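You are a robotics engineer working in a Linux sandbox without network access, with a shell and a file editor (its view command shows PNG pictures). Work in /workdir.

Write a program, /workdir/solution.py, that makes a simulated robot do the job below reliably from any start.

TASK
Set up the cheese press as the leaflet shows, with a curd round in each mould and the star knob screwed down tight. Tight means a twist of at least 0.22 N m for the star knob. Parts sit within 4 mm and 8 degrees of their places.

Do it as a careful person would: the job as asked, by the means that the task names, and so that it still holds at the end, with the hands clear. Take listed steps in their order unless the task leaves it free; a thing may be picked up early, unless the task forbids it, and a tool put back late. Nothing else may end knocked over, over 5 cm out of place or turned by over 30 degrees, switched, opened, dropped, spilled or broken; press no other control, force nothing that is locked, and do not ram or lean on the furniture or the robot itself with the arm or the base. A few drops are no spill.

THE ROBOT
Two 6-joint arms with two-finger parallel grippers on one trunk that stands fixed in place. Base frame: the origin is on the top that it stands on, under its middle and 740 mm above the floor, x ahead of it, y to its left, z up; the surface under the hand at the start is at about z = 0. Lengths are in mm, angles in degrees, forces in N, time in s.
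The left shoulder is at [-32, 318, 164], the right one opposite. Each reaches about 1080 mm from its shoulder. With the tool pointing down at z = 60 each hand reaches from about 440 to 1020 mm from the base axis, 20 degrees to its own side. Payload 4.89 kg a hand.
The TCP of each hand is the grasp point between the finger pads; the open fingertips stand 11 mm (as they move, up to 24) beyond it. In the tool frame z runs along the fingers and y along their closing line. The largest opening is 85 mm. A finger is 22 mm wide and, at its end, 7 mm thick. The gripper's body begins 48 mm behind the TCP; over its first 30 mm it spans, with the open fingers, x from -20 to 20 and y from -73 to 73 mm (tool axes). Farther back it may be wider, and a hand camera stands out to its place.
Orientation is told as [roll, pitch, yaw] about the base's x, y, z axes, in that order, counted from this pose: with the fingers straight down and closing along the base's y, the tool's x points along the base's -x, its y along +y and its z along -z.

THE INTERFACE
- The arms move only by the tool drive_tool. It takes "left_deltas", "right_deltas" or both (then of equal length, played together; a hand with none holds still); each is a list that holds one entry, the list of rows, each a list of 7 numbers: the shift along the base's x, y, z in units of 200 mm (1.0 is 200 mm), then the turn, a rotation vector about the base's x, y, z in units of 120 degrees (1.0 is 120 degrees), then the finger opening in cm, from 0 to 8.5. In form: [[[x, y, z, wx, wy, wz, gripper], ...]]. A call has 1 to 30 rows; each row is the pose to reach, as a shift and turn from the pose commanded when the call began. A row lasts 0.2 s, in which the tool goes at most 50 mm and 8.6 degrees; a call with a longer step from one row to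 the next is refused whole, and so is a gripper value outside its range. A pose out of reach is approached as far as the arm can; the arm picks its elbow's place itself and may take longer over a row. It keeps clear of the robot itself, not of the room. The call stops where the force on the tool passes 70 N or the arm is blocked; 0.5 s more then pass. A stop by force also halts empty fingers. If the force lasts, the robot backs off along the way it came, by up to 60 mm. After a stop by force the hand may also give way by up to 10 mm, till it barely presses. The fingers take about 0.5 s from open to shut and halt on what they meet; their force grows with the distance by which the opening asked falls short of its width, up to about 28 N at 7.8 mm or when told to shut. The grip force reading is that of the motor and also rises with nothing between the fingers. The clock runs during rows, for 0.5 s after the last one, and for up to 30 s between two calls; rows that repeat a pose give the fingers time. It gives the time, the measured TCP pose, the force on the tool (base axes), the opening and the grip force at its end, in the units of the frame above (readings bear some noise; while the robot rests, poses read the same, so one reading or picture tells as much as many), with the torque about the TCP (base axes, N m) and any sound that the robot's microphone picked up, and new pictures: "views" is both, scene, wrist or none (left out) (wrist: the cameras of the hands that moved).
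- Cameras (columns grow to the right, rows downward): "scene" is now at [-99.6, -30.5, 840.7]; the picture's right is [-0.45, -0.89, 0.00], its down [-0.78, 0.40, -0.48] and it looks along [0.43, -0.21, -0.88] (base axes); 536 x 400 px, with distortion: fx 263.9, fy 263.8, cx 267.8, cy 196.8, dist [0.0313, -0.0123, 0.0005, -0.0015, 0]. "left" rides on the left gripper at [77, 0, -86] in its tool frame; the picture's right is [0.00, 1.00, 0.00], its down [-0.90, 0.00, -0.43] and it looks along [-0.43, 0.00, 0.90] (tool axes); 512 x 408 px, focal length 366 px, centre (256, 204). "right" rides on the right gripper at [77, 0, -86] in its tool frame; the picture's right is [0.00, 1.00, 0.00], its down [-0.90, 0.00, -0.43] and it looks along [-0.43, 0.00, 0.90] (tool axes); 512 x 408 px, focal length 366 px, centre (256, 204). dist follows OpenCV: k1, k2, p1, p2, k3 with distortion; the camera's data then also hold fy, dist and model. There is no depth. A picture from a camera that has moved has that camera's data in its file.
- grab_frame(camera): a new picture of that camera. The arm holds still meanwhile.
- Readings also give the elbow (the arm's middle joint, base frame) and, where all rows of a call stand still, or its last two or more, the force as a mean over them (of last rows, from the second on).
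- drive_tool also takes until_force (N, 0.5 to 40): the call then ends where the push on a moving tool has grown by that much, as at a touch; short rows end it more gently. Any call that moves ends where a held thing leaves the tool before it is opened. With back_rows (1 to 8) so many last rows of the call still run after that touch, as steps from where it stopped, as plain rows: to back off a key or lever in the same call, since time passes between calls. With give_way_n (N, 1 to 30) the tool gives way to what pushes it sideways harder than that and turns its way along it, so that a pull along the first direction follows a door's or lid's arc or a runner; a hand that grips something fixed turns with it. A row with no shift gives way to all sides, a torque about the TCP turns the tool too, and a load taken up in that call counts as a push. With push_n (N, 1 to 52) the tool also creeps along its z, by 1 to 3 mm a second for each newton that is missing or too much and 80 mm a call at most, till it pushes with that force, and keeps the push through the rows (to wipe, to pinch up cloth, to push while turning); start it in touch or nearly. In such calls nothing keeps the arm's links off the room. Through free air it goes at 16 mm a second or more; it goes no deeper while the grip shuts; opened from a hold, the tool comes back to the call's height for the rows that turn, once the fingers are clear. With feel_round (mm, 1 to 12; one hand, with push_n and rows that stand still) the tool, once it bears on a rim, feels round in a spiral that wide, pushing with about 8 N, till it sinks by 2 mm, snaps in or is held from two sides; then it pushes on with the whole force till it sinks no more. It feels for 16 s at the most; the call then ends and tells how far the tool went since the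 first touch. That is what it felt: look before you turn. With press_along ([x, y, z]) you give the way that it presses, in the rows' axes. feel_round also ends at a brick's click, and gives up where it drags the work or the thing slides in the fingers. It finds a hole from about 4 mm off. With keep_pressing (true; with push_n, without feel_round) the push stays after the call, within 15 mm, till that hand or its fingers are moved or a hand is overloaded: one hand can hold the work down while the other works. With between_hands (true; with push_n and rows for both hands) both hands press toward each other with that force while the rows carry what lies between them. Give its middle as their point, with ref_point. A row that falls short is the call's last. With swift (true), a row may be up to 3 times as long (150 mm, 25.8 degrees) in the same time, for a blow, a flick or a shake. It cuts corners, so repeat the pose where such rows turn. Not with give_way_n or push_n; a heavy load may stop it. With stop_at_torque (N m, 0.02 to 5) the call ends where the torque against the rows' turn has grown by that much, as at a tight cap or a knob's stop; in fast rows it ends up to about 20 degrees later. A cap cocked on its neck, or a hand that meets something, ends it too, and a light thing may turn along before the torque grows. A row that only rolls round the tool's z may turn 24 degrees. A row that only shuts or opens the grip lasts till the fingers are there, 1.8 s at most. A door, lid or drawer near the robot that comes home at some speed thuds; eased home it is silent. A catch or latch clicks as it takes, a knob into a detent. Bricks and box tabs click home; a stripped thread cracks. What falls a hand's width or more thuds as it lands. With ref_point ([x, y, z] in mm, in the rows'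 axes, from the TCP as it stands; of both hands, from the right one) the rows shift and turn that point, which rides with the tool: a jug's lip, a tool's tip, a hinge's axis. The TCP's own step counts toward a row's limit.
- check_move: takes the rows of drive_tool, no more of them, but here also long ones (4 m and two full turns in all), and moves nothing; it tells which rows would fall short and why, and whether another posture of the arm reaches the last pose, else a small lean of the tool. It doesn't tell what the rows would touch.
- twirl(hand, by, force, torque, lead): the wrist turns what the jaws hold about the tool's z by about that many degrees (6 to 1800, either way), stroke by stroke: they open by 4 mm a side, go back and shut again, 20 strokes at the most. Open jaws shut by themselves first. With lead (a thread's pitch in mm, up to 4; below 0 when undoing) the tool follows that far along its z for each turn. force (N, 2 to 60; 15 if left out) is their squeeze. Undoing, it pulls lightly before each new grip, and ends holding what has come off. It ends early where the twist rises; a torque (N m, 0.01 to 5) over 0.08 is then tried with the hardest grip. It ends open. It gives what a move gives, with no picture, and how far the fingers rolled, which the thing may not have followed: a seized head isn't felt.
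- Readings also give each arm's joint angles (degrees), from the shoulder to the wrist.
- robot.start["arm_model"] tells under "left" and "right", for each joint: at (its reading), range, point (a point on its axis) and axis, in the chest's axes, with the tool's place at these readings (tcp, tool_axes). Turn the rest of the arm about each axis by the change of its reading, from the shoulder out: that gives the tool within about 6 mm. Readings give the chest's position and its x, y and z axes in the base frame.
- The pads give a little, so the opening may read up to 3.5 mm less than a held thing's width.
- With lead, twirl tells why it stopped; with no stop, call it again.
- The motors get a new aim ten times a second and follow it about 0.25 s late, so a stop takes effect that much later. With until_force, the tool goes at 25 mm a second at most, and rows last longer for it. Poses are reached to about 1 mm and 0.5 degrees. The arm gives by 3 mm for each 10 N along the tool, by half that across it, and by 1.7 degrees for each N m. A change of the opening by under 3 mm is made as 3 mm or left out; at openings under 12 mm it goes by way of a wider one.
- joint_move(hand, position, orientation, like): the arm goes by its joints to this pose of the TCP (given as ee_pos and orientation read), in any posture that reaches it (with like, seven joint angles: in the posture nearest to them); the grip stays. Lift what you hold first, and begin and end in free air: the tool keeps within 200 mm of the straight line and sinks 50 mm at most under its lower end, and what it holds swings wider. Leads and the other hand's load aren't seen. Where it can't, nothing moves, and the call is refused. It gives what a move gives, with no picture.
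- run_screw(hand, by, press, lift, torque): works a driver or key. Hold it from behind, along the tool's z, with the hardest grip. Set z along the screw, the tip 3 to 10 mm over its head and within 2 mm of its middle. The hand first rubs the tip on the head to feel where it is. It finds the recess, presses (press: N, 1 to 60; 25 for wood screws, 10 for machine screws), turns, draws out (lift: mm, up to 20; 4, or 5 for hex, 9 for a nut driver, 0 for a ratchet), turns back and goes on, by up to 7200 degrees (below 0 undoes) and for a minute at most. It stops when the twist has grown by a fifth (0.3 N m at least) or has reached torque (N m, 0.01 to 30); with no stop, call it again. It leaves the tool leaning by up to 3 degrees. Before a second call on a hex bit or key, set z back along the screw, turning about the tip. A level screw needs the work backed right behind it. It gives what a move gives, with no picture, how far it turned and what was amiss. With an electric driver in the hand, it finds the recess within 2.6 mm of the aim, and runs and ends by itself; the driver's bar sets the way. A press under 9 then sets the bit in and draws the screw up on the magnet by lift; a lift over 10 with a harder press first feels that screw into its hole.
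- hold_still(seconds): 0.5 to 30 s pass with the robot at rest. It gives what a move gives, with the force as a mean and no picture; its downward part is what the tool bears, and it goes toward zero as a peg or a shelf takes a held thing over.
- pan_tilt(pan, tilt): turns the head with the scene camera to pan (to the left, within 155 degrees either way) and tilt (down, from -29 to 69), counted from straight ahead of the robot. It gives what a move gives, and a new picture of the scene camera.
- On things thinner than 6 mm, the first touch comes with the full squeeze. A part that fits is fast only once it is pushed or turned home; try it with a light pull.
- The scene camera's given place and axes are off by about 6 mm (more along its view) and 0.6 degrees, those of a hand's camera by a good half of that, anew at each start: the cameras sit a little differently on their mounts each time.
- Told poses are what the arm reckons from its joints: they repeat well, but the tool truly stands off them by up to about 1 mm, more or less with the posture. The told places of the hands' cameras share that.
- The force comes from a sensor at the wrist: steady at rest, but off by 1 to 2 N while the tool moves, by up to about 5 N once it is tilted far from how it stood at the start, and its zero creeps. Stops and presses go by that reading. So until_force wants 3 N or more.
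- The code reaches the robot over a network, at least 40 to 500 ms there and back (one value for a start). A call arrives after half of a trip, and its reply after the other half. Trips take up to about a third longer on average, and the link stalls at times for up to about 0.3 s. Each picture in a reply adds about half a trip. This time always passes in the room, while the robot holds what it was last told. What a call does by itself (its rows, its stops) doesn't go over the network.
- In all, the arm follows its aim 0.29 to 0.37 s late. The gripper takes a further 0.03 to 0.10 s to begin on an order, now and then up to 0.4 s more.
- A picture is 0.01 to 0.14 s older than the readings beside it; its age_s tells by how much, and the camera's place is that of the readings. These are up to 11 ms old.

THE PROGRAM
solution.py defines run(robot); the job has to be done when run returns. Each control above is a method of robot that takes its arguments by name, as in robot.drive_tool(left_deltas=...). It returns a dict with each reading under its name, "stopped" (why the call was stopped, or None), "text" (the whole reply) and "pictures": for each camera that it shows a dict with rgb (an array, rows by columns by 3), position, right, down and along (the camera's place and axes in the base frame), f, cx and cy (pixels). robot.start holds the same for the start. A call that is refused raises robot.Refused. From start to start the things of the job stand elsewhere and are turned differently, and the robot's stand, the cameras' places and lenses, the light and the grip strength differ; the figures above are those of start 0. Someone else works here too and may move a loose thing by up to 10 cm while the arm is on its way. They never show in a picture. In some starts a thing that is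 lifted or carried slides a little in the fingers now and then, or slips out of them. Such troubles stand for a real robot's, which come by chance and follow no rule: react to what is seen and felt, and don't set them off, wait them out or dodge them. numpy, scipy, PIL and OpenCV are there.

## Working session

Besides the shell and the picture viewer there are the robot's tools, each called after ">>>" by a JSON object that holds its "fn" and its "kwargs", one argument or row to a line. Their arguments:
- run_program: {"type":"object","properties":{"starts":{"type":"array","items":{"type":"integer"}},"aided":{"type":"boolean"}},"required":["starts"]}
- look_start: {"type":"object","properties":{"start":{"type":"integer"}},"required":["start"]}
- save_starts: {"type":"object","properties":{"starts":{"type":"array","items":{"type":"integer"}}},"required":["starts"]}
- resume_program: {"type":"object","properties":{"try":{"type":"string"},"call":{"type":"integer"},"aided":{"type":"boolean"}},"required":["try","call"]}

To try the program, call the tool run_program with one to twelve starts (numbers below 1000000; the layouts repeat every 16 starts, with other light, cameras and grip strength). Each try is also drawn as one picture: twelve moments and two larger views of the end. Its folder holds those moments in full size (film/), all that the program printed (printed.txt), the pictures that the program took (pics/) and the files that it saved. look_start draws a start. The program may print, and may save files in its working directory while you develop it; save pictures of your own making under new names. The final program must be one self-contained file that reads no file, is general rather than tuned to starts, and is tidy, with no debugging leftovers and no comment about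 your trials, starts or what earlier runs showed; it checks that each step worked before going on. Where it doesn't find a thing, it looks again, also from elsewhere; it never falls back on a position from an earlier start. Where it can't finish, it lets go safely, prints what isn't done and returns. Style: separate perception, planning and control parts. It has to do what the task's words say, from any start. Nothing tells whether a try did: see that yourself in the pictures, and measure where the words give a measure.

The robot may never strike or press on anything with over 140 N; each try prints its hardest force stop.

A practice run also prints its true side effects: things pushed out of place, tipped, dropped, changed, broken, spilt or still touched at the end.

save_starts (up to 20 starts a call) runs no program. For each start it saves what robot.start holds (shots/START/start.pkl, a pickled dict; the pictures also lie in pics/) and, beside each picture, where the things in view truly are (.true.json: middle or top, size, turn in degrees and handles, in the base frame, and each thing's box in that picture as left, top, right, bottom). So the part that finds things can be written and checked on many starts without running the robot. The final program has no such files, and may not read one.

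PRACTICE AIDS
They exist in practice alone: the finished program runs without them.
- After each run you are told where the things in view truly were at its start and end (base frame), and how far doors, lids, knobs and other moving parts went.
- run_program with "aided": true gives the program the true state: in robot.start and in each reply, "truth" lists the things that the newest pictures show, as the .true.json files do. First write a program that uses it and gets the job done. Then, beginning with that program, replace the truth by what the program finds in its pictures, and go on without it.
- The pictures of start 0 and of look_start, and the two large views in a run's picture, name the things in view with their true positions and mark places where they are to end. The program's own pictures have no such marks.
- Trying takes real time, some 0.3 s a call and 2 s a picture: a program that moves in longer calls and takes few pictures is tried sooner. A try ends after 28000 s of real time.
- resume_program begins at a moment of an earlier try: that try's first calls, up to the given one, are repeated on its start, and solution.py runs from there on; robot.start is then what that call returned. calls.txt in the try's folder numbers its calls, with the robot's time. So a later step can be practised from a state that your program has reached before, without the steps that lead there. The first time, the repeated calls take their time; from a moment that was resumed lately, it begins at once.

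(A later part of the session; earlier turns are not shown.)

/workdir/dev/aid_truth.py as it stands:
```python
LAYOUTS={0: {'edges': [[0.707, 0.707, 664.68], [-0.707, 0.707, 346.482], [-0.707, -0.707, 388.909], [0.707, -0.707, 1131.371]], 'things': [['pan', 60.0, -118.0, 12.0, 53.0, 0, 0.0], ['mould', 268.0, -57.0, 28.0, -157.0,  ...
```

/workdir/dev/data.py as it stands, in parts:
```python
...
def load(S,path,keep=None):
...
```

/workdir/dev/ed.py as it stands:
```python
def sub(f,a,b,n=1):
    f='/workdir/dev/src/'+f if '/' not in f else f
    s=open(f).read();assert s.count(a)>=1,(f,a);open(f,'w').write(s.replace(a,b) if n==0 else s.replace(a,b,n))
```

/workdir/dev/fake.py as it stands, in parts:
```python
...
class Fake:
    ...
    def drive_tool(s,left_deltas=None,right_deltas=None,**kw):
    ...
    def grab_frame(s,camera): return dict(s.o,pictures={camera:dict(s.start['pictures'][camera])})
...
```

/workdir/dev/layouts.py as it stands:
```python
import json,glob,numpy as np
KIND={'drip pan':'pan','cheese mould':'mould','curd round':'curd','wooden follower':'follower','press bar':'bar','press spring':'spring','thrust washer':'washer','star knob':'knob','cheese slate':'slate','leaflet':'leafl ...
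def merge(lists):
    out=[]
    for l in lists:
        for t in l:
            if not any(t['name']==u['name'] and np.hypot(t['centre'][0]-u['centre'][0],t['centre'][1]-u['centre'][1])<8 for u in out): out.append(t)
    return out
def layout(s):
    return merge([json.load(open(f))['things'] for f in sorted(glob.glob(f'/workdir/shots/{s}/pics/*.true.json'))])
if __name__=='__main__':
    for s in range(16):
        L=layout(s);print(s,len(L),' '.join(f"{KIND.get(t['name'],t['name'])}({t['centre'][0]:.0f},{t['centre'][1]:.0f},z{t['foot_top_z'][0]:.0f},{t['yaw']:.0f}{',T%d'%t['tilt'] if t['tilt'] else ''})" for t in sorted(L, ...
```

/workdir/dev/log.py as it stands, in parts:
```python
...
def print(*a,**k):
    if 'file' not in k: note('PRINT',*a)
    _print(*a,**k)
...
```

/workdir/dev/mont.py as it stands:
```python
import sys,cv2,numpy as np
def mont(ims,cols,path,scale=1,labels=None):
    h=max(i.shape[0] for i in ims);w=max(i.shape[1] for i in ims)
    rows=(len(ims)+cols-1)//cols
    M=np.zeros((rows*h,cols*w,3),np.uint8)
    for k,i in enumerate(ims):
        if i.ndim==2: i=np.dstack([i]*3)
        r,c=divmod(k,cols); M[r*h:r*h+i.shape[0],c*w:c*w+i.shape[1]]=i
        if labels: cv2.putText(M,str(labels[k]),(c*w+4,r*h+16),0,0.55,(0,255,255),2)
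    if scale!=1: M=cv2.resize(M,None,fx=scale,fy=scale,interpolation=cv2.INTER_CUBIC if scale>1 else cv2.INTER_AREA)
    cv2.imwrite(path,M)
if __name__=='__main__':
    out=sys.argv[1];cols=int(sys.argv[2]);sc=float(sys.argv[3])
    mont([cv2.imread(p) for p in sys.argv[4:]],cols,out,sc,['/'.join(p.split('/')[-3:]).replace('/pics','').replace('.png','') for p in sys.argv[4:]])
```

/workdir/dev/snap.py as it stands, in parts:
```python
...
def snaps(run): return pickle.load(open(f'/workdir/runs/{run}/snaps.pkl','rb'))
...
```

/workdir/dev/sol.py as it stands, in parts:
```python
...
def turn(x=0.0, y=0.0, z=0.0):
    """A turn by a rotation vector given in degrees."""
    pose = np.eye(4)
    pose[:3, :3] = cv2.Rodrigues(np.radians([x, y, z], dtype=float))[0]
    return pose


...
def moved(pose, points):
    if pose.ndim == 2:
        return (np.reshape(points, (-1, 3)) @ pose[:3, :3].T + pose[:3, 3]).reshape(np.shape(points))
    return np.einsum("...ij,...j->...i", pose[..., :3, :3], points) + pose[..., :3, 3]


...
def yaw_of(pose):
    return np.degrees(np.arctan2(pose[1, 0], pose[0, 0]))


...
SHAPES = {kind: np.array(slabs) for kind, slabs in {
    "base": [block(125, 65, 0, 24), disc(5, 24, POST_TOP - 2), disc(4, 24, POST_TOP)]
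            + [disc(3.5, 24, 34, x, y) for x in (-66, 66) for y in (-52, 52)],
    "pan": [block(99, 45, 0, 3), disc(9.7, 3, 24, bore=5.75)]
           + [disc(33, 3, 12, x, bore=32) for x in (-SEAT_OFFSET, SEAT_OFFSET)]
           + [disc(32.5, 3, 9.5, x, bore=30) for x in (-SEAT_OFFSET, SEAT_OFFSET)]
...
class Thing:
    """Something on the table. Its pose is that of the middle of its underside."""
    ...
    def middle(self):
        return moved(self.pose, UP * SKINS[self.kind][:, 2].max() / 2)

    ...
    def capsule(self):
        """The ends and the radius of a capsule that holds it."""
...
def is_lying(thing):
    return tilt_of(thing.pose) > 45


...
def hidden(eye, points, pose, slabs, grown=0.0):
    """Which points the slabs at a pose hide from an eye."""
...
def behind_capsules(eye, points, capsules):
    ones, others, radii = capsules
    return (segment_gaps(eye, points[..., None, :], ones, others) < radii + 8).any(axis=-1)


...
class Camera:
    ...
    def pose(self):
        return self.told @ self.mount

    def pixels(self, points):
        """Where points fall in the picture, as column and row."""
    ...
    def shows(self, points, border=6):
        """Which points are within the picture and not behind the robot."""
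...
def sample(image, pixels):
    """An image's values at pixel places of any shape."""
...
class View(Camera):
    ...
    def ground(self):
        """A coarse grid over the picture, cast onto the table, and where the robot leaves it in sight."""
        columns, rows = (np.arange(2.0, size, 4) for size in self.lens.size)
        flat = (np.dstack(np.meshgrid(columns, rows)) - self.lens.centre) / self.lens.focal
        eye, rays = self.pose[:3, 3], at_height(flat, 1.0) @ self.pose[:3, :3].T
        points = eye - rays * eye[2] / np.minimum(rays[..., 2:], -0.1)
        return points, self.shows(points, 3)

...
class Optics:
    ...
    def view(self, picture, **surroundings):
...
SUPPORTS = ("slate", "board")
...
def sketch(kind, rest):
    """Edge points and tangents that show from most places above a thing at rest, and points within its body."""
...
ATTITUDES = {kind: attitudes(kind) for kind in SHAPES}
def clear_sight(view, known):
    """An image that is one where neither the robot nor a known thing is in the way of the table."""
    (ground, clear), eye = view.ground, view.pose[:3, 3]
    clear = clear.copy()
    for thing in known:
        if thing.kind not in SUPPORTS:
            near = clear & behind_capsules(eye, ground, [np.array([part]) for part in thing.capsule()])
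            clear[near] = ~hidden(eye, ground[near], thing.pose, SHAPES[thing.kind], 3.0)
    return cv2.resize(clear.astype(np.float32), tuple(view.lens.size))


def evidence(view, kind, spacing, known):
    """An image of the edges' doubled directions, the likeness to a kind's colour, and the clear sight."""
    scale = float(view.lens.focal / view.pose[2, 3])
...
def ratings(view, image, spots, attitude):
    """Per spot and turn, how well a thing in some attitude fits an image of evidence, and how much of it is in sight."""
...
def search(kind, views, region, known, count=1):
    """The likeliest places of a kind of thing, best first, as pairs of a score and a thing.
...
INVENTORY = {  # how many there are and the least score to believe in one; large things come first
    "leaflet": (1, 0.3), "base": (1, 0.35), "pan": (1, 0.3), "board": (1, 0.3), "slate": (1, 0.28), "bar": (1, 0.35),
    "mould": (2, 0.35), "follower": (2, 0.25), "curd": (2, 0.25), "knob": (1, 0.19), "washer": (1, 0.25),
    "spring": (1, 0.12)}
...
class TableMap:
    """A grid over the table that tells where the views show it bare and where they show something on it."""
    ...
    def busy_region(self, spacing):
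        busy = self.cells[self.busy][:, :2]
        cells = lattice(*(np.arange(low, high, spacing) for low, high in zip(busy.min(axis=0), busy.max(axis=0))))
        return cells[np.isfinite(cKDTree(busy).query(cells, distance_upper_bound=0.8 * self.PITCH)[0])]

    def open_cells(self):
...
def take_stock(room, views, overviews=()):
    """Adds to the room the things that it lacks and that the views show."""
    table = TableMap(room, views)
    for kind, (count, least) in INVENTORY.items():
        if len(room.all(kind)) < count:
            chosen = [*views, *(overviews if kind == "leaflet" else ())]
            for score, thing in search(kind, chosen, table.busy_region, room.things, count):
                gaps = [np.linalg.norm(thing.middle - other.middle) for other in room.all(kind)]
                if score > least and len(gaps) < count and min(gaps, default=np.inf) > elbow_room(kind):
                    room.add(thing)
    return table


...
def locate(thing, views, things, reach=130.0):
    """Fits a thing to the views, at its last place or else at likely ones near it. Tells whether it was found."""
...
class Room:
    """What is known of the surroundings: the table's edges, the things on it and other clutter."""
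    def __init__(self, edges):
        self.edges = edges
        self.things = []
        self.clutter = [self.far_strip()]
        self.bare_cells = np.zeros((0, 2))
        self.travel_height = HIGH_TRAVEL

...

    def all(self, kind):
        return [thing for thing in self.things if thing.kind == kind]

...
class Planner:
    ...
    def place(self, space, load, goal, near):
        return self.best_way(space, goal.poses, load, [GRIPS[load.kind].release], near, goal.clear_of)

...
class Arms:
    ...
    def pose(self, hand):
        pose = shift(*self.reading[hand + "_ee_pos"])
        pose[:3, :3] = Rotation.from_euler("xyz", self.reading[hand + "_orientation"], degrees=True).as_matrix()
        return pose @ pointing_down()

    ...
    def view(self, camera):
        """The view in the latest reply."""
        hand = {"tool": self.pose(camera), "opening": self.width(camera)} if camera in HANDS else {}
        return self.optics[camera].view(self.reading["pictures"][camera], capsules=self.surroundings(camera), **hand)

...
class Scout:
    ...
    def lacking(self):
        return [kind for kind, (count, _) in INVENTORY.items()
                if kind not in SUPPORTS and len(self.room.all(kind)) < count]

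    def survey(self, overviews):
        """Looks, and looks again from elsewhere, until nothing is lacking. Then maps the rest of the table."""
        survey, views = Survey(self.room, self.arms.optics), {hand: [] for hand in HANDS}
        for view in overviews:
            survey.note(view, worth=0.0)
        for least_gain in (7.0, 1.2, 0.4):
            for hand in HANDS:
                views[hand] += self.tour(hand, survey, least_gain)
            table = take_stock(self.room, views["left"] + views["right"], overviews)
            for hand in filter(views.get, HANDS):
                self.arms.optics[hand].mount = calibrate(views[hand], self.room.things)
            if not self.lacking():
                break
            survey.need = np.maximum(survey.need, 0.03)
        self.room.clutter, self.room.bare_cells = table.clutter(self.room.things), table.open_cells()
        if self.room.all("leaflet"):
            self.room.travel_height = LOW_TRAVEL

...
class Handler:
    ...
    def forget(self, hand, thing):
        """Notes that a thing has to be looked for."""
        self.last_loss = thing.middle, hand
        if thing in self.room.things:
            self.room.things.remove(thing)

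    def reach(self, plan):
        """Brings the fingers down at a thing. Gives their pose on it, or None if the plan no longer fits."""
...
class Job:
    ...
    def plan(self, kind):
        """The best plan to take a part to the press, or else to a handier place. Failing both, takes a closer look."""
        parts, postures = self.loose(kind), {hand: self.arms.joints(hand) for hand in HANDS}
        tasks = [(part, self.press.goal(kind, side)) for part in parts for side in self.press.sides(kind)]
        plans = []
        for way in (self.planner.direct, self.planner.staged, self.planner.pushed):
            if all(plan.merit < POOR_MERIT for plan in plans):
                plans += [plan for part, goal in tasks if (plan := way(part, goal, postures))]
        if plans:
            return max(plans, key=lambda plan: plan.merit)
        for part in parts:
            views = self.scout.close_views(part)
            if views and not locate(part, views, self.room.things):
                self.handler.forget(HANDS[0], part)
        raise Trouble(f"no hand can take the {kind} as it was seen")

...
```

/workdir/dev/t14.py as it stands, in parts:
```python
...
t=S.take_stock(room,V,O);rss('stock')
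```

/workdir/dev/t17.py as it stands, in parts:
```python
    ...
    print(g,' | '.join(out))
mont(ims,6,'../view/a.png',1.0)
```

```bash
cd /workdir/dev; export OMP_NUM_THREADS=1 OPENBLAS_NUM_THREADS=1; cat t14.py; cat > t18.py <<'EOF'
"""t18.py run... : the survey's search scores against the things' final estimates (from the first hover or the truth)"""
import sol as S,numpy as np,data,sys,snap,time,re,json,os,pickle
from sol import *
from layouts import KIND
np.set_printoptions(precision=1,suppress=True,linewidth=200)
S.note=lambda *a:None
exec(open('aid_truth.py').read())
kinds=os.environ.get('K','').split(',')
for run in sys.argv[1:]:
    L=snap.log(run);first=min([l['n'] for l in L if l['things']],default=1e9)
    V=data.load(S,f'/workdir/runs/{run}/log.pkl',lambda l:l['n']<first);W=[v for v in V if v.cam!='scene'];O=[v for v in V if v.cam=='scene']
    room=Room(list(snap.snaps(run).values())[0]['edges']);out=[];t0=time.time()
    orig=S.search
    def spy(kind,*a,**k):
        F=orig(kind,*a,**k)
        if kind in kinds or kinds==['']: out.append(kind+' '+' '.join(f"{sc:.2f}{'L' if is_lying(t) else ''}({t.middle[0]:.0f},{t.middle[1]:.0f})" for sc,t in F[:INVENTORY[kind][0]+3]))
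        return F
    S.search=spy;take_stock(room,W,O);S.search=orig
    print(run,len(W),f'{time.time()-t0:.0f}s',*out,sep=' ' if len(out)<2 else '\n   ',flush=True)
EOF
python3 t18.py 021_start27
```

```text
import sol as S,numpy as np,data,snap,sys,resource,time,tracemalloc
S.note=lambda *a:None
run=sys.argv[1];sn=snap.snaps(run);d=sn[min(sn)]
def rss(t): print(t,resource.getrusage(0).ru_maxrss//1024,'MB',round(time.process_time(),1))
rss('import')
L=snap.log(run);first=next(l['n'] for l in L if l['things'])
V=data.load(S,f'/workdir/runs/{run}/log.pkl',lambda l:l['n']<first)
O=[v for v in V if v.cam=='scene'];V=[v for v in V if v.cam!='scene'];print(len(V))
rss('views')
S.find_table(O);rss('table')
room=S.Room(d['edges'])
_s=S.search
def s(kind,*a):
    tracemalloc.start();r=_s(kind,*a);print('   peak',tracemalloc.get_traced_memory()[1]>>20,end=' ');tracemalloc.stop();rss(kind);return r
S.search=s
t=S.take_stock(room,V,O);rss('stock')
021_start27
   22
   23s
   leaflet 0.53(686,-56) 0.33(794,-68) 0.33(794,-116) 0.28(794,-20)
   base 0.57(182,-2) 0.28(182,46) 0.26(182,-44) 0.17(176,-86)
   pan 0.55(60,255) 0.25(20,315) 0.17(105,290) 0.15(310,-285)
   board 0.65(310,-270) 0.32(300,-310) 0.31(825,-115) 0.30(810,-60)
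   slate 0.54(140,-235) 0.30(145,-175) 0.29(140,-275) 0.17(140,-315)
   bar 0.66(370,-64) 0.32(358,-88) 0.26(390,-40) 0.26(346,-116)
   mould 0.59(284,196) 0.47(422,226) 0.30L(293,-245) 0.28L(293,-287) 0.19L(419,226)
   follower 0.50(227,-257) 0.49(290,-437) 0.17L(287,-446) 0.16L(230,-266) 0.11L(320,-428)
   curd 0.49(203,-401) 0.35(-37,-308) 0.17L(-34,-302) 0.15L(203,-404) 0.14(785,34)
   knob 0.42(2,-108) 0.16(752,-630) 0.15(748,-590) 0.15(715,-645)
   washer 0.66(218,-168)
   spring 0.31(282,-100) 0.25L(808,-45) 0.24L(820,-85) 0.18(808,-42)
```

```bash
cd /workdir/dev; export OMP_NUM_THREADS=1 OPENBLAS_NUM_THREADS=1; head -c 600 aid_truth.py; echo; cat layouts.py | head -30; ls -d ../runs/01[2-9]* ../runs/02[01]* | xargs -n1 basename | while read r; do [ -f ../runs/$r/snaps.pkl ] && echo -n "$r "; done
```

```text
LAYOUTS={0: {'edges': [[0.707, 0.707, 664.68], [-0.707, 0.707, 346.482], [-0.707, -0.707, 388.909], [0.707, -0.707, 1131.371]], 'things': [['pan', 60.0, -118.0, 12.0, 53.0, 0, 0.0], ['mould', 268.0, -57.0, 28.0, -157.0, 0, 0.0], ['curd', 384.0, -526.0, 29.0, -169.0, 0, 6.0], ['follower', 420.0, -155.0, 26.0, 22.0, 0, 0.0], ['mould', 303.0, 35.0, 28.0, 138.0, 0, 0.0], ['curd', 690.0, -471.0, 23.0, 179.0, 0, 0.0], ['follower', 597.0, -561.0, 26.0, 71.0, 0, 0.0], ['bar', 358.0, -102.0, 8.0, 38.0, 0, 0.0], ['spring', 362.0, -217.0, 15.0, -99.0, 0, 0.0], ['washer', 436.0, -573.0, 11.0, -108.0, 0, 6
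import json,glob,numpy as np
KIND={'drip pan':'pan','cheese mould':'mould','curd round':'curd','wooden follower':'follower','press bar':'bar','press spring':'spring','thrust washer':'washer','star knob':'knob','cheese slate':'slate','leaflet':'leaflet','drying board':'board','press base':'base'}
def merge(lists):
    out=[]
    for l in lists:
        for t in l:
            if not any(t['name']==u['name'] and np.hypot(t['centre'][0]-u['centre'][0],t['centre'][1]-u['centre'][1])<8 for u in out): out.append(t)
    return out
def layout(s):
    return merge([json.load(open(f))['things'] for f in sorted(glob.glob(f'/workdir/shots/{s}/pics/*.true.json'))])
if __name__=='__main__':
    for s in range(16):
        L=layout(s);print(s,len(L),' '.join(f"{KIND.get(t['name'],t['name'])}({t['centre'][0]:.0f},{t['centre'][1]:.0f},z{t['foot_top_z'][0]:.0f},{t['yaw']:.0f}{',T%d'%t['tilt'] if t['tilt'] else ''})" for t in sorted(L,key=lambda t:t['name'])))
013_start11 013_start13 013_start2 013_start4 013_start5 013_start8 019_start0 019_start1 019_start10 019_start14 019_start3 019_start4 020_start14 021_start12 021_start13 021_start15 021_start17 021_start2 021_start20 021_start27 021_start6 021_start7 021_start8 021_start9 
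```

```bash
cd /workdir/dev; export OMP_NUM_THREADS=1 OPENBLAS_NUM_THREADS=1; 
K=spring,mould,curd,knob python3 t18.py 021_start12 021_start13 021_start15 021_start17 021_start2 021_start20 > /tmp/a.txt &
K=spring,mould,curd,knob python3 t18.py  021_start27 021_start6 021_start7 021_start8 021_start9 > /tmp/b.txt; wait; cat /tmp/a.txt /tmp/b.txt
cat > t19.py <<'EOF'
"""t19.py run x,y,z [half]: crops round a point in all survey views that frame it"""
import sol as S,numpy as np,data,sys,snap,cv2
from sol import *
from mont import mont
run=sys.argv[1];p=np.array([*map(float,sys.argv[2].split(','))]);h=int(sys.argv[3]) if len(sys.argv)>3 else 40
L=snap.log(run);first=min([l['n'] for l in L if l['things']],default=1e9)
V=[v for v in data.load(S,f'/workdir/runs/{run}/log.pkl',lambda l:l['n']<first) if v.cam!='scene'];ims=[]
for v in V:
    if v.shows(p[None],2)[0]:
        x,y=v.pixels(p).astype(int);im=cv2.copyMakeBorder(v.raw[...,::-1],h,h,h,h,0)[y:y+2*h,x:x+2*h];im=cv2.resize(im,(240,240),interpolation=cv2.INTER_CUBIC)
        cv2.circle(im,(120,120),2,(0,0,255),-1);cv2.putText(im,str(v.log['n']),(5,15),0,0.5,(0,0,255),1);ims.append(im)
mont(ims,6,'../view/a.png',1.0)
EOF
python3 t19.py 021_start27 800,-30,10 60
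```

```text
021_start12  19  27s  moul 0.63,0.60,0.21L | 0.27(379,-371)  curd 0.64,0.64,0.19L | 0.11L(553,-359)  knob 0.42 | 0.09(442,-475)  spri 0.22,0.15 |   [682.0, 102.0]
021_start13  21  29s  moul 0.67,0.63,0.19L | 0.27L(538,-1080)  curd 0.60,0.47,0.23L | 0.11L(571,-396)  knob 0.46 | 0.10(348,-455)  spri 0.17,0.12L |   [666.0, -4.0]
021_start15  20  24s  moul 0.62,0.55,0.17L | 0.24L(522,-310)  curd 0.53,0.50,0.20L | 0.11L(558,-355)  knob 0.39 | 0.07(480,-448)  spri 0.31,0.28 |   [520.0, 146.0]
021_start17  19  23s  moul 0.69,0.68,0.21L | 0.27L(520,-388)  curd 0.48,0.44,0.17L | 0.17L(511,-388)  knob 0.36 | 0.09(282,-485)  spri 0.17,0.10 |   [558.0, 143.0]
021_start2  19  27s  moul 0.66,0.55,0.24L | 0.35L(526,-385)  curd 0.54,0.42,0.18L | 0.17L(523,-394)  knob 0.28 | 0.09(472,-510)  spri 0.38,0.20 |   [592.0, 103.0]
021_start20  21  20s  moul 0.67,0.58,0.21L | 0.34L(577,-423)  curd 0.57,0.46,0.17L | 0.17L(562,-417)  knob 0.46 | 0.08(262,-465)  spri 0.26,0.13L |   [609.0, 33.0]
021_start27  22  27s  moul 0.59,0.47,0.19L | 0.30L(293,-245)  curd 0.49,0.35,0.17L | 0.14(785,34)  knob 0.42 | 0.16(752,-630)  spri 0.31,0.15 | 0.25L(808,-45)  [680.0, -50.0]
021_start6  21  52s  moul 0.67,0.60 | 0.26L(612,127)  curd 0.59,0.46,0.19L | 0.17L(558,-431)  knob 0.44 | 0.14(1070,-320)  spri 0.19 | 0.13L(570,145)  [643.0, -59.0]
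021_start7  23  29s  moul 0.68,0.68,0.24L | 0.21L(519,-315)  curd 0.53,0.39,0.22L | 0.11L(555,-360)  knob 0.38 | 0.09(350,-382)  spri 0.33,0.15L |   [614.0, 39.0]
021_start8  19  24s  moul 0.63,0.60,0.22L | 0.28L(340,-161)  curd 0.58,0.58,0.18L | 0.13(340,-155)  knob 0.38 | 0.23(788,-562)  spri 0.31,0.24 |   [672.0, 103.0]
021_start9  20  21s  moul 0.64,0.58,0.18L | 0.18(442,-466)  curd 0.58,0.29,0.18L | 0.08(625,-310)  knob 0.38 | 0.09(300,-502)  spri 0.28,0.23 | 0.04L(380,-525)  [637.0, 80.0]
```

View /workdir/view/a.png

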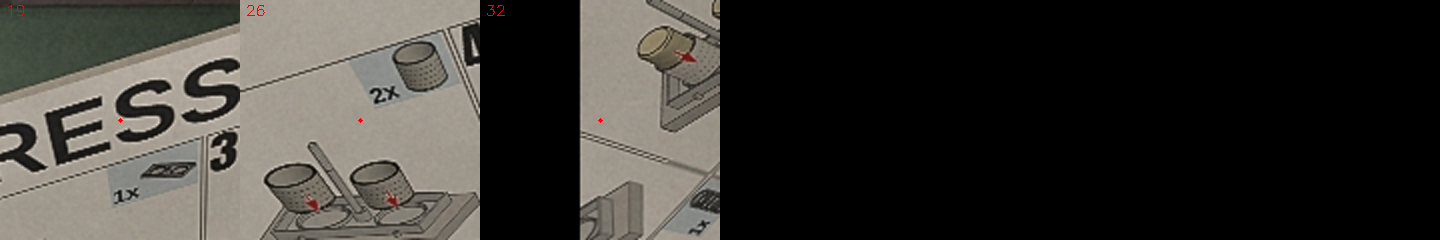

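```bash
cd /workdir/dev; export OMP_NUM_THREADS=1 OPENBLAS_NUM_THREADS=1; python3 - <<'EOF'
from ed import sub
sub('14_search.py','''    """An image that is one where neither the robot nor a known thing is in the way of the table."""
    (ground, clear), eye = view.ground, view.pose[:3, 3]
    clear = clear.copy()
    for thing in known:
        if thing.kind not in SUPPORTS:
            near = clear & behind_capsules(eye, ground, [np.array([part]) for part in thing.capsule()])
            clear[near] = ~hidden(eye, ground[near], thing.pose, SHAPES[thing.kind], 3.0)
''','''    """An image that is one where neither the robot nor a known thing is in the way of the table.

    The leaflet is given a wide berth towards its top, so that nothing printed there is taken for a part.
    """
    (ground, clear), eye = view.ground, view.pose[:3, 3]
    clear = clear.copy()
    for thing in known:
        if thing.kind not in SUPPORTS:
            slabs = SHAPES[thing.kind]
            near = clear & behind_capsules(eye, ground, [np.array([part]) for part in thing.capsule()])
            clear[near] = ~hidden(eye, ground[near], thing.pose, slabs, 3 + 0.1 * slabs[:, 6] * (thing.kind == "leaflet"))
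''')
sub('16_stock.py','''            for score, thing in search(kind, chosen, table.busy_region, room.things, count):
''','''            found = [(score * room.trust(thing), thing) for score, thing in search(kind, chosen, table.busy_region, room.things, count)]
            for score, thing in sorted(found, key=lambda pair: -pair[0]):
''')
sub('16_stock.py','''        busy = self.cells[self.busy][:, :2]
''','''        busy = self.cells[self.busy][:, :2]
        if not len(busy):
            return busy
''')
sub('25_room.py','''        self.things = []
''','''        self.things, self.mistakes = [], []
''')
sub('25_room.py','''    def all(self, kind):''','''    def trust(self, thing):
        """How much a sighting counts, given how often such a thing turned out not to be at that place."""
        return 0.6 ** sum(mistake.kind == thing.kind and np.linalg.norm(mistake.middle - thing.middle) < 40
                          for mistake in self.mistakes)

    def all(self, kind):''')
sub('55_handle.py','''        if thing in self.room.things:
            self.room.things.remove(thing)
''','''        if thing in self.room.things:
            self.room.things.remove(thing)
            self.room.mistakes.append(thing)
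''')
sub('50_scout.py','''                if not self.lacking():
                    return
''','''                if not self.lacking():
                    return
        self.room.mistakes.clear()
''')
sub('60_job.py','''            if views and not locate(part, views, self.room.things):''','''            if not views or not locate(part, views, self.room.things):''')
EOF
python3 build.py -o sol.py; K=spring python3 t18.py 021_start27 021_start6 & K=spring python3 t18.py 013_start5 019_start1; wait; cat xg.sh; grep -n "" ../runs/033_start9/calls.txt | sed -n 140,160p
```

```text
013_start5  21  27s  spri 0.22,0.17 | 0.06(492,168) 0.06L(498,162)  [567.0, 206.0]
021_start27  22  29s  spri 0.31,0.15 |   [680.0, -50.0]
019_start1  21  26s  spri 0.26,0.13L |   [558.0, 143.0]
021_start6  21  53s  spri 0.19 | 0.13L(570,145) 0.13(572,138)  [643.0, -59.0]
#!/bin/bash
cat > /workdir/solution.py <<F
def run(robot):
    H='${1:-right}'
    def go(*ws,dz=0,say=True):
        o=robot.drive_tool(**{H+'_deltas':[[[0,0,dz/200,0,0,0,w/10] for w in ws]]})
        if say or o['stopped']: print(o[H+'_grip_width'],o[H+'_grasp_force'],'LEFT' if o['stopped'] else '',end='| ')
        return o
$(cat)
F
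140:140 356.4 s drive_tool
141:141 356.8 s grab_frame
142:142 358.1 s drive_tool
143:143 362.8 s drive_tool
144:144 363.1 s grab_frame
145:145 364.6 s drive_tool
146:146 365.7 s drive_tool
147:147 367.4 s drive_tool
148:148 368.6 s drive_tool
149:149 370.5 s drive_tool
150:150 370.9 s grab_frame
151:151 373.9 s drive_tool
152:152 374.2 s grab_frame
153:153 375.6 s drive_tool
154:154 380.9 s drive_tool
155:155 381.3 s grab_frame
156:156 382.6 s drive_tool
157:157 385.5 s drive_tool
158:158 387.0 s drive_tool
159:159 389.3 s drive_tool
160:160 390.7 s drive_tool
```

```bash
cd /workdir/dev; cat > ../solution.py <<'F'
def run(robot):
    def go(rows,w,**k):
        o=robot.drive_tool(right_deltas=[[[x/200,y/200,z/200,0,0,0,w/10] for x,y,z in rows]],**k)
        print(o['right_grip_width'],o['right_grasp_force'],o['right_ee_pos'][2],'LEFT' if o['stopped'] else '',end='| ');return o['stopped']
    for w in (43.5,46.5):
        print('\nw',w)
        if go([(0,0,0)]*2,w): return
        for _ in range(2):
            if go([(0,0,45),(0,0,90),(0,0,45),(0,0,0)]*6,w): return
            if go([(45,0,0),(0,0,0),(0,45,0),(0,0,0)]*6,w): return
        if w<44:
            if go([(0,0,90),(0,0,90),(0,0,0),(0,0,0)]*6,w,swift=True): return
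            if go([(0,90,0),(0,90,0),(0,0,0),(0,0,0)]*6,w,swift=True): return
            robot.grab_frame(camera='right')
F
python3 - <<'EOF'
import sol as S,numpy as np,snap
from sol import *
d=snap.snaps('021_start6');d=d[min(d)];print([(k,p[:3,3].round().tolist(),round(yaw_of(p))) for k,p in d['things']])
exec(open('aid_truth.py').read());print([t[:5] for t in LAYOUTS[6]['things']])
EOF
python3 t19.py 021_start6 570,145,10 60
```

```text
[('base', [272.0, -295.0, -0.0], 135), ('pan', [12.0, -300.0, -1.0], 38), ('board', [549.0, -402.0, -0.0], 135), ('slate', [444.0, -513.0, -0.0], 160), ('bar', [379.0, -166.0, 1.0], 1), ('mould', [85.0, -79.0, 0.0], 0), ('mould', [323.0, -46.0, 0.0], 0), ('follower', [606.0, -585.0, -0.0], 0), ('follower', [224.0, -448.0, 1.0], 0), ('curd', [440.0, -453.0, 4.0], 0), ('curd', [453.0, -646.0, -0.0], 0), ('knob', [438.0, -292.0, -0.0], 27), ('washer', [579.0, -320.0, 0.0], 0), ('spring', [685.0, -440.0, 0.0], 0), ('leaflet', [666.0, -56.0, 0.0], -60)]
[['pan', 13.0, -299.0, 12.0, 38.0], ['mould', 322.0, -46.0, 28.0, -60.0], ['curd', 440.0, -448.0, 26.0, 11.0], ['mould', 85.0, -79.0, 28.0, 178.0], ['curd', 451.0, -642.0, 23.0, 105.0], ['follower', 603.0, -582.0, 26.0, -12.0], ['bar', 378.0, -166.0, 8.0, -179.0], ['spring', 682.0, -437.0, 15.0, 81.0], ['washer', 576.0, -320.0, 5.0, -162.0], ['knob', 436.0, -291.0, 11.0, 27.0], ['leaflet', 643.0, -59.0, 133.0, -59.0], ['base', 272.0, -294.0, 91.0, -45.0], ['follower', 224.0, -447.0, 26.0, 145.0], ['slate', 442.0, -511.0, 3.0, -20.0], ['board', 547.0, -400.0, 14.0, -45.0], ['milk jug', 229.0, 505.0, 50.0, -33.0], ['mortar', 1071.0, -337.0, 45.0, 25.0]]
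```

>>> {"fn": "resume_program", "kwargs": {
  "try": "033_start9",
  "call": 150
}}

```text
start 9: the program ran to its end; ended at 431 s after 13 calls; force stops 0; side effects: none; picture: runs/036_start9/film.png
truly, at the start (base frame, mm): drip pan middle [50.0, -157.0, 12.0], turned 49.0 degrees; cheese mould middle [213.0, -22.0, 28.0], turned 42.0 degrees; curd round middle [453.0, -460.0, 23.0], turned -140.0 degrees; wooden follower middle [461.0, -217.0, 26.0], turned -70.0 degrees; cheese mould middle [238.0, 131.0, 28.0], turned -41.0 degrees; wooden follower middle [422.0, -111.0, 26.0], turned 70.0 degrees; press bar middle [352.0, 54.0, 8.0], turned 62.0 degrees; press spring middle [379.0, -550.0, 15.0], turned -110.0 degrees; thrust washer middle [389.0, -53.0, 5.0], turned 56.0 degrees; star knob middle [571.0, -326.0, 19.0], turned 9.0 degrees; leaflet middle [637.0, 80.0, 133.0], turned -45.0 degrees; press base middle [271.0, -224.0, 91.0], turned -45.0 degrees
truly, at the end (base frame, mm): drip pan middle [272.0, -224.0, 37.0], turned -46.0 degrees; cheese mould middle [308.0, -260.0, 57.0], turned 72.0 degrees; curd round middle [453.0, -461.0, 23.0], turned -141.0 degrees; wooden follower middle [461.0, -217.0, 26.0], turned -70.0 degrees; cheese mould middle [235.0, -186.0, 57.0], turned 109.0 degrees; curd round middle [201.0, -434.0, 27.0], turned 143.0 degrees; wooden follower middle [422.0, -111.0, 26.0], turned 70.0 degrees; press bar middle [352.0, 54.0, 8.0], turned 62.0 degrees; press spring middle [379.0, -550.0, 15.0], turned -110.0 degrees; thrust washer middle [389.0, -53.0, 5.0], turned 56.0 degrees; star knob middle [571.0, -326.0, 19.0], turned 9.0 degrees; cheese slate middle [257.0, -442.0, 3.0], turned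 -75.0 degrees; drying board middle [596.0, -305.0, 14.0], turned -37.0 degrees; press base middle [271.0, -223.0, 91.0], turned -45.0 degrees

w 43.5
42.8 1.6 146.4 | 42.8 2.1 146.5 | 42.8 2.3 147.0 | 42.8 2.5 147.2 | 42.8 1.8 146.5 | 42.8 1.8 146.8 | 42.8 1.5 146.1 | 
w 46.5
46.8 0.1 146.0 | 46.8 0.1 147.4 | 46.8 0.1 146.9 | 46.8 0.1 146.8 | 46.8 0.1 146.4 |
```

View /workdir/view/a.png

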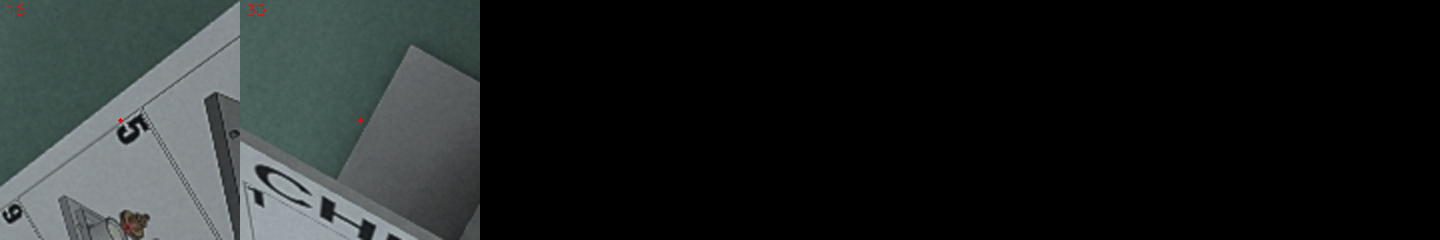

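```bash
cd /workdir/dev; export OMP_NUM_THREADS=1 OPENBLAS_NUM_THREADS=1; sed -i 's/err(t)<25\]/err(t)<tol]/; s/err(t)>=25\]/err(t)>=tol]/; s/n=INVENTORY\[kind\]\[0\]$/n=INVENTORY[kind][0];tol=50 if kind=="leaflet" else 25/; s/good\[:n+1\]/good[:n]/; s/f"({t.middle\[0\]:.0f},{t.middle\[1\]:.0f})"/(f"({t.middle[0]:.0f},{t.middle[1]:.0f})" if len(kinds)<4 else "")/' t18.py
export K=leaflet,base,pan,board,slate,bar,follower,washer
python3 t18.py 013_start11 013_start13 013_start2 013_start4 013_start5 013_start8 019_start0 019_start1 019_start10 019_start14 019_start3 019_start4 > /tmp/a.txt &
python3 t18.py 021_start12 021_start13 021_start15 021_start17 021_start2 021_start20 021_start27 021_start6 021_start7 021_start8 021_start9 > /tmp/b.txt; wait; cat /tmp/a.txt /tmp/b.txt | sed 's/ | /|/g; s/\[.*//'
```

```text
013_start11  20  22s  leaf 0.54|0.25  base 0.58|0.31  pan 0.51|0.16  boar 0.62|0.34  slat 0.63|0.34  bar 0.68|0.37  foll 0.53,0.47|  wash 0.68|  
013_start13  21  24s  leaf 0.55|0.32  base 0.59|0.27  pan 0.43|0.15  boar 0.51|0.34  slat 0.43|0.20  bar 0.64|0.30  foll 0.48,0.47|  wash 0.70|  
013_start2  20  23s  leaf 0.52|0.24  base 0.55|0.32  pan 0.48|0.17  boar 0.63|0.30  slat 0.63|0.34  bar 0.63|0.28  foll 0.48,0.46|  wash 0.70|  
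013_start4  21  25s  leaf 0.31|0.21  base 0.55|0.29  pan 0.51|0.23  boar 0.51|0.30  slat 0.46|0.17  bar 0.66|0.29  foll 0.47,0.43|0.11L  wash 0.62|  
013_start5  21  20s  leaf 0.45|0.24  base 0.57|0.34  pan 0.45|0.19  boar 0.54|0.26  slat 0.64|0.32  bar 0.65|0.29  foll 0.48,0.47|  wash 0.64|  
013_start8  18  19s  leaf 0.50|0.26  base 0.59|0.31  pan 0.50|0.22  boar 0.60|0.30  slat 0.48|0.20  bar 0.68|0.33  foll 0.53,0.49|  wash 0.67|  
019_start0  23  23s  leaf 0.53|0.31  base 0.53|0.31  pan 0.51|0.30  boar 0.55|0.33  slat 0.34|0.24  bar 0.63|0.27  foll 0.52,0.45|  wash 0.69|  
019_start1  21  27s  leaf 0.54|0.32  base 0.51|0.26  pan 0.55|0.17  boar 0.63|0.32  slat 0.56|0.26  bar 0.63|0.33  foll 0.50,0.45|0.02L  wash 0.60|  
019_start10  19  23s  leaf 0.45|0.34  base 0.56|0.35  pan 0.53|0.15  boar 0.63|0.31  slat 0.50|0.29  bar 0.60|0.24  foll 0.48,0.47|0.06L  wash 0.54|  
019_start14  21  25s  leaf 0.41|0.23  base 0.55|0.35  pan 0.56|0.22  boar 0.59|0.27  slat 0.59|0.30  bar 0.55|0.24  foll 0.46,0.42|  wash 0.64|  
019_start3  22  31s  leaf 0.38|0.26  base 0.54|0.32  pan 0.51|0.30  boar 0.57|0.29  slat 0.61|0.28  bar 0.63|0.27  foll 0.51,0.47|0.04L  wash 0.57|  
019_start4  19  24s  leaf 0.50|0.30  base 0.55|0.30  pan 0.57|0.23  boar 0.50|0.33  slat 0.48|0.15  bar 0.68|0.31  foll 0.48,0.45|0.05L  wash 0.68|  
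021_start12  19  19s  leaf 0.56|0.30  base 0.58|0.30  pan 0.53|0.16  boar 0.63|0.31  slat 0.36|0.26  bar 0.65|0.25  foll 0.52,0.40|  wash 0.65|  
021_start13  21  21s  leaf 0.55|0.31  base 0.59|0.27  pan 0.50|0.17  boar 0.50|0.37  slat 0.40|0.21  bar 0.64|0.29  foll 0.49,0.47|  wash 0.63|  
021_start15  20  25s  leaf 0.51|0.25  base 0.52|0.28  pan 0.53|0.17  boar 0.63|0.31  slat 0.63|0.31  bar 0.72|0.30  foll 0.45,0.43|0.03L  wash 0.75|  
021_start17  19  24s  leaf 0.58|0.21  base 0.59|0.29  pan 0.59|0.16  boar 0.64|0.33  slat 0.52|0.29  bar 0.63|0.28  foll 0.51,0.48|  wash 0.57|  
021_start2  19  21s  leaf 0.54|0.22  base 0.54|0.32  pan 0.52|0.15  boar 0.66|0.27  slat 0.63|0.37  bar 0.64|0.27  foll 0.51,0.47|  wash 0.68|  
021_start20  21  19s  leaf 0.59|0.25  base 0.59|0.31  pan 0.54|0.20  boar 0.49|0.31  slat 0.54|0.20  bar 0.68|0.30  foll 0.49,0.44|  wash 0.74|  
021_start27  22  21s  leaf 0.53|0.33  base 0.57|0.28  pan 0.55|0.25  boar 0.65|0.32  slat 0.54|0.30  bar 0.66|0.32  foll 0.50,0.49|0.11L  wash 0.66|  
021_start6  21  53s  leaf 0.20|0.12  base 0.61|0.29  pan 0.48|0.31  boar 0.61|0.32  slat 0.56|0.21  bar 0.66|0.26  foll 0.53,0.46|0.05  wash 0.63|  
021_start7  23  31s  leaf 0.49|0.19  base 0.59|0.30  pan 0.51|0.25  boar 0.65|0.31  slat 0.67|0.35  bar 0.71|0.30  foll 0.52,0.51|0.10L  wash 0.61|  
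021_start8  19  25s  leaf 0.49|0.27  base 0.59|0.30  pan 0.51|0.20  boar 0.59|0.30  slat 0.49|0.21  bar 0.66|0.33  foll 0.53,0.48|0.06L  wash 0.67|  
021_start9  20  26s  leaf 0.51|0.17  base 0.58|0.35  pan 0.58|0.20  boar 0.42|0.19  slat 0.54|0.25  bar 0.61|0.30  foll 0.54,0.50|0.06L  wash 0.56|  
```

```bash
cd /workdir/dev; export OMP_NUM_THREADS=1 OPENBLAS_NUM_THREADS=1; cat > t20.py <<'EOF'
"""t20.py kind run... : median log colour of a kind's body in the survey views"""
import sol as S,numpy as np,data,sys,snap
from sol import *
np.set_printoptions(precision=2,suppress=True,linewidth=200)
kind=sys.argv[1]
for run in sys.argv[2:]:
    L=snap.log(run);first=min([l['n'] for l in L if l['things']],default=1e9)
    V=data.load(S,f'/workdir/runs/{run}/log.pkl',lambda l:l['n']<first)
    d=snap.snaps(run);d=d[min(d)];t=[Thing(k,p) for k,p in d['things'] if k==kind][0]
    body=moved(t.pose,ATTITUDES[kind][0].sketch[2]);out=[]
    for cam in ('scene','left','right'):
        C=[sample(v.colours,v.pixels(body[v.shows(body)])) for v in V if v.cam==cam and v.shows(body).sum()>8]
        out.append(np.median(np.vstack(C),axis=0) if C else None)
    print(run,*out)
EOF
python3 t20.py leaflet 013_start11 013_start13 013_start2 013_start4 013_start5 013_start8 019_start0 019_start1 019_start10 019_start14 019_start3 019_start4 021_start12 021_start13 021_start15 021_start17 021_start2 021_start20 021_start27 021_start6 021_start7 021_start8 021_start9
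```

```text
013_start11 [0.21 0.09 0.2 ] [0.2  0.09 0.26] None
013_start13 [0.21 0.08 0.28] [0.2  0.08 0.33] None
013_start2 [0.2  0.09 0.19] [0.2  0.08 0.27] None
013_start4 [0.21 0.09 0.29] [0.2  0.09 0.35] None
013_start5 [0.2  0.09 0.19] [0.2  0.09 0.28] None
013_start8 [0.2  0.09 0.27] [0.19 0.09 0.29] None
019_start0 [0.19 0.07 0.01] [0.19 0.1  0.28] None
019_start1 [0.21 0.08 0.22] [0.2  0.08 0.34] None
019_start10 [0.2  0.09 0.25] [0.19 0.09 0.27] None
019_start14 [0.21 0.08 0.1 ] [0.19 0.07 0.05] None
019_start3 [0.2  0.09 0.22] [ 0.19  0.03 -0.03] None
019_start4 [0.21 0.09 0.26] [0.2  0.09 0.37] None
021_start12 [0.21 0.09 0.25] [0.2  0.09 0.29] None
021_start13 [0.21 0.08 0.28] [0.2  0.08 0.34] None
021_start15 [0.21 0.1  0.29] [0.2  0.09 0.29] None
021_start17 [0.21 0.09 0.27] [0.2  0.08 0.19] None
021_start2 [0.2  0.08 0.2 ] [0.2  0.08 0.33] None
021_start20 [0.21 0.08 0.29] [0.2  0.09 0.34] None
021_start27 [0.2  0.09 0.22] [0.19 0.09 0.18] None
021_start6 [0.21 0.08 0.24] [0.2  0.09 0.39] None
021_start7 [0.21 0.08 0.24] [0.2  0.08 0.25] None
021_start8 [0.2  0.09 0.27] [0.19 0.08 0.25] None
021_start9 [0.21 0.09 0.3 ] [0.2  0.09 0.35] None
```

```bash
cd /workdir/dev; export OMP_NUM_THREADS=1 OPENBLAS_NUM_THREADS=1; cat > t21.py <<'EOF'
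import sol as S,numpy as np,data,sys,snap,cv2
from sol import *
from mont import mont
np.set_printoptions(precision=2,suppress=True,linewidth=200)
ims=[]
for run in sys.argv[1:]:
    L=snap.log(run);first=min([l['n'] for l in L if l['things']],default=1e9)
    V=data.load(S,f'/workdir/runs/{run}/log.pkl',lambda l:l['n']<first);W=[v for v in V if v.cam!='scene']
    room=Room(list(snap.snaps(run).values())[0]['edges']);tm=TableMap(room,W)
    F=search('leaflet',V,tm.busy_region,[]);t=F[0][1];print(run,F[0][0],t.pose[:3,3],yaw_of(t.pose))
    A=ATTITUDES['leaflet'][0];A1=SimpleNamespace(**{**vars(A),'turns':[turn(z=yaw_of(t.pose))]})
    for v in V:
        if (np.abs(v.pixels(t.pose[None,:3,3])-v.lens.centre)<v.lens.centre+20).all():
            sc,si=ratings(v,evidence(v,'leaflet',12.,[]),t.pose[None,:3,3],A1);print('  ',v.log['n'],v.cam,sc,si)
            im=v.raw[...,::-1].copy()
            for p in v.pixels(moved(t.pose,A.sketch[0])): cv2.circle(im,tuple(p.clip(-999,999).astype(int).tolist()),2,(0,0,255),-1)
            ims.append(cv2.resize(im,(384,300)))
mont(ims,4,'../view/a.png',1.0)
EOF
python3 t21.py 021_start6 013_start4
```

```text
021_start6 0.19704414018917 [666. -56.   0.] -59.99999999999999
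   3 scene [[0.]] [[0.11]]
   4 scene [[0.]] [[0.11]]
   6 left [[0.27]] [[0.46]]
   12 left [[0.59]] [[0.54]]
   16 left [[0.]] [[0.18]]
   26 left [[0.]] [[0.11]]
   28 left [[0.]] [[0.99]]
   30 left [[0.02]] [[0.5]]
013_start4 0.3095382444325305 [628.  38.   0.] -59.99999999999999
   3 scene [[0.4]] [[0.46]]
   4 scene [[0.61]] [[0.77]]
   6 left [[0.43]] [[0.6]]
   31 left [[0.]] [[1.]]
   33 left [[0.]] [[0.11]]
   40 left [[0.]] [[0.14]]
   48 left [[0.]] [[0.11]]
   52 left [[0.15]] [[0.53]]
```

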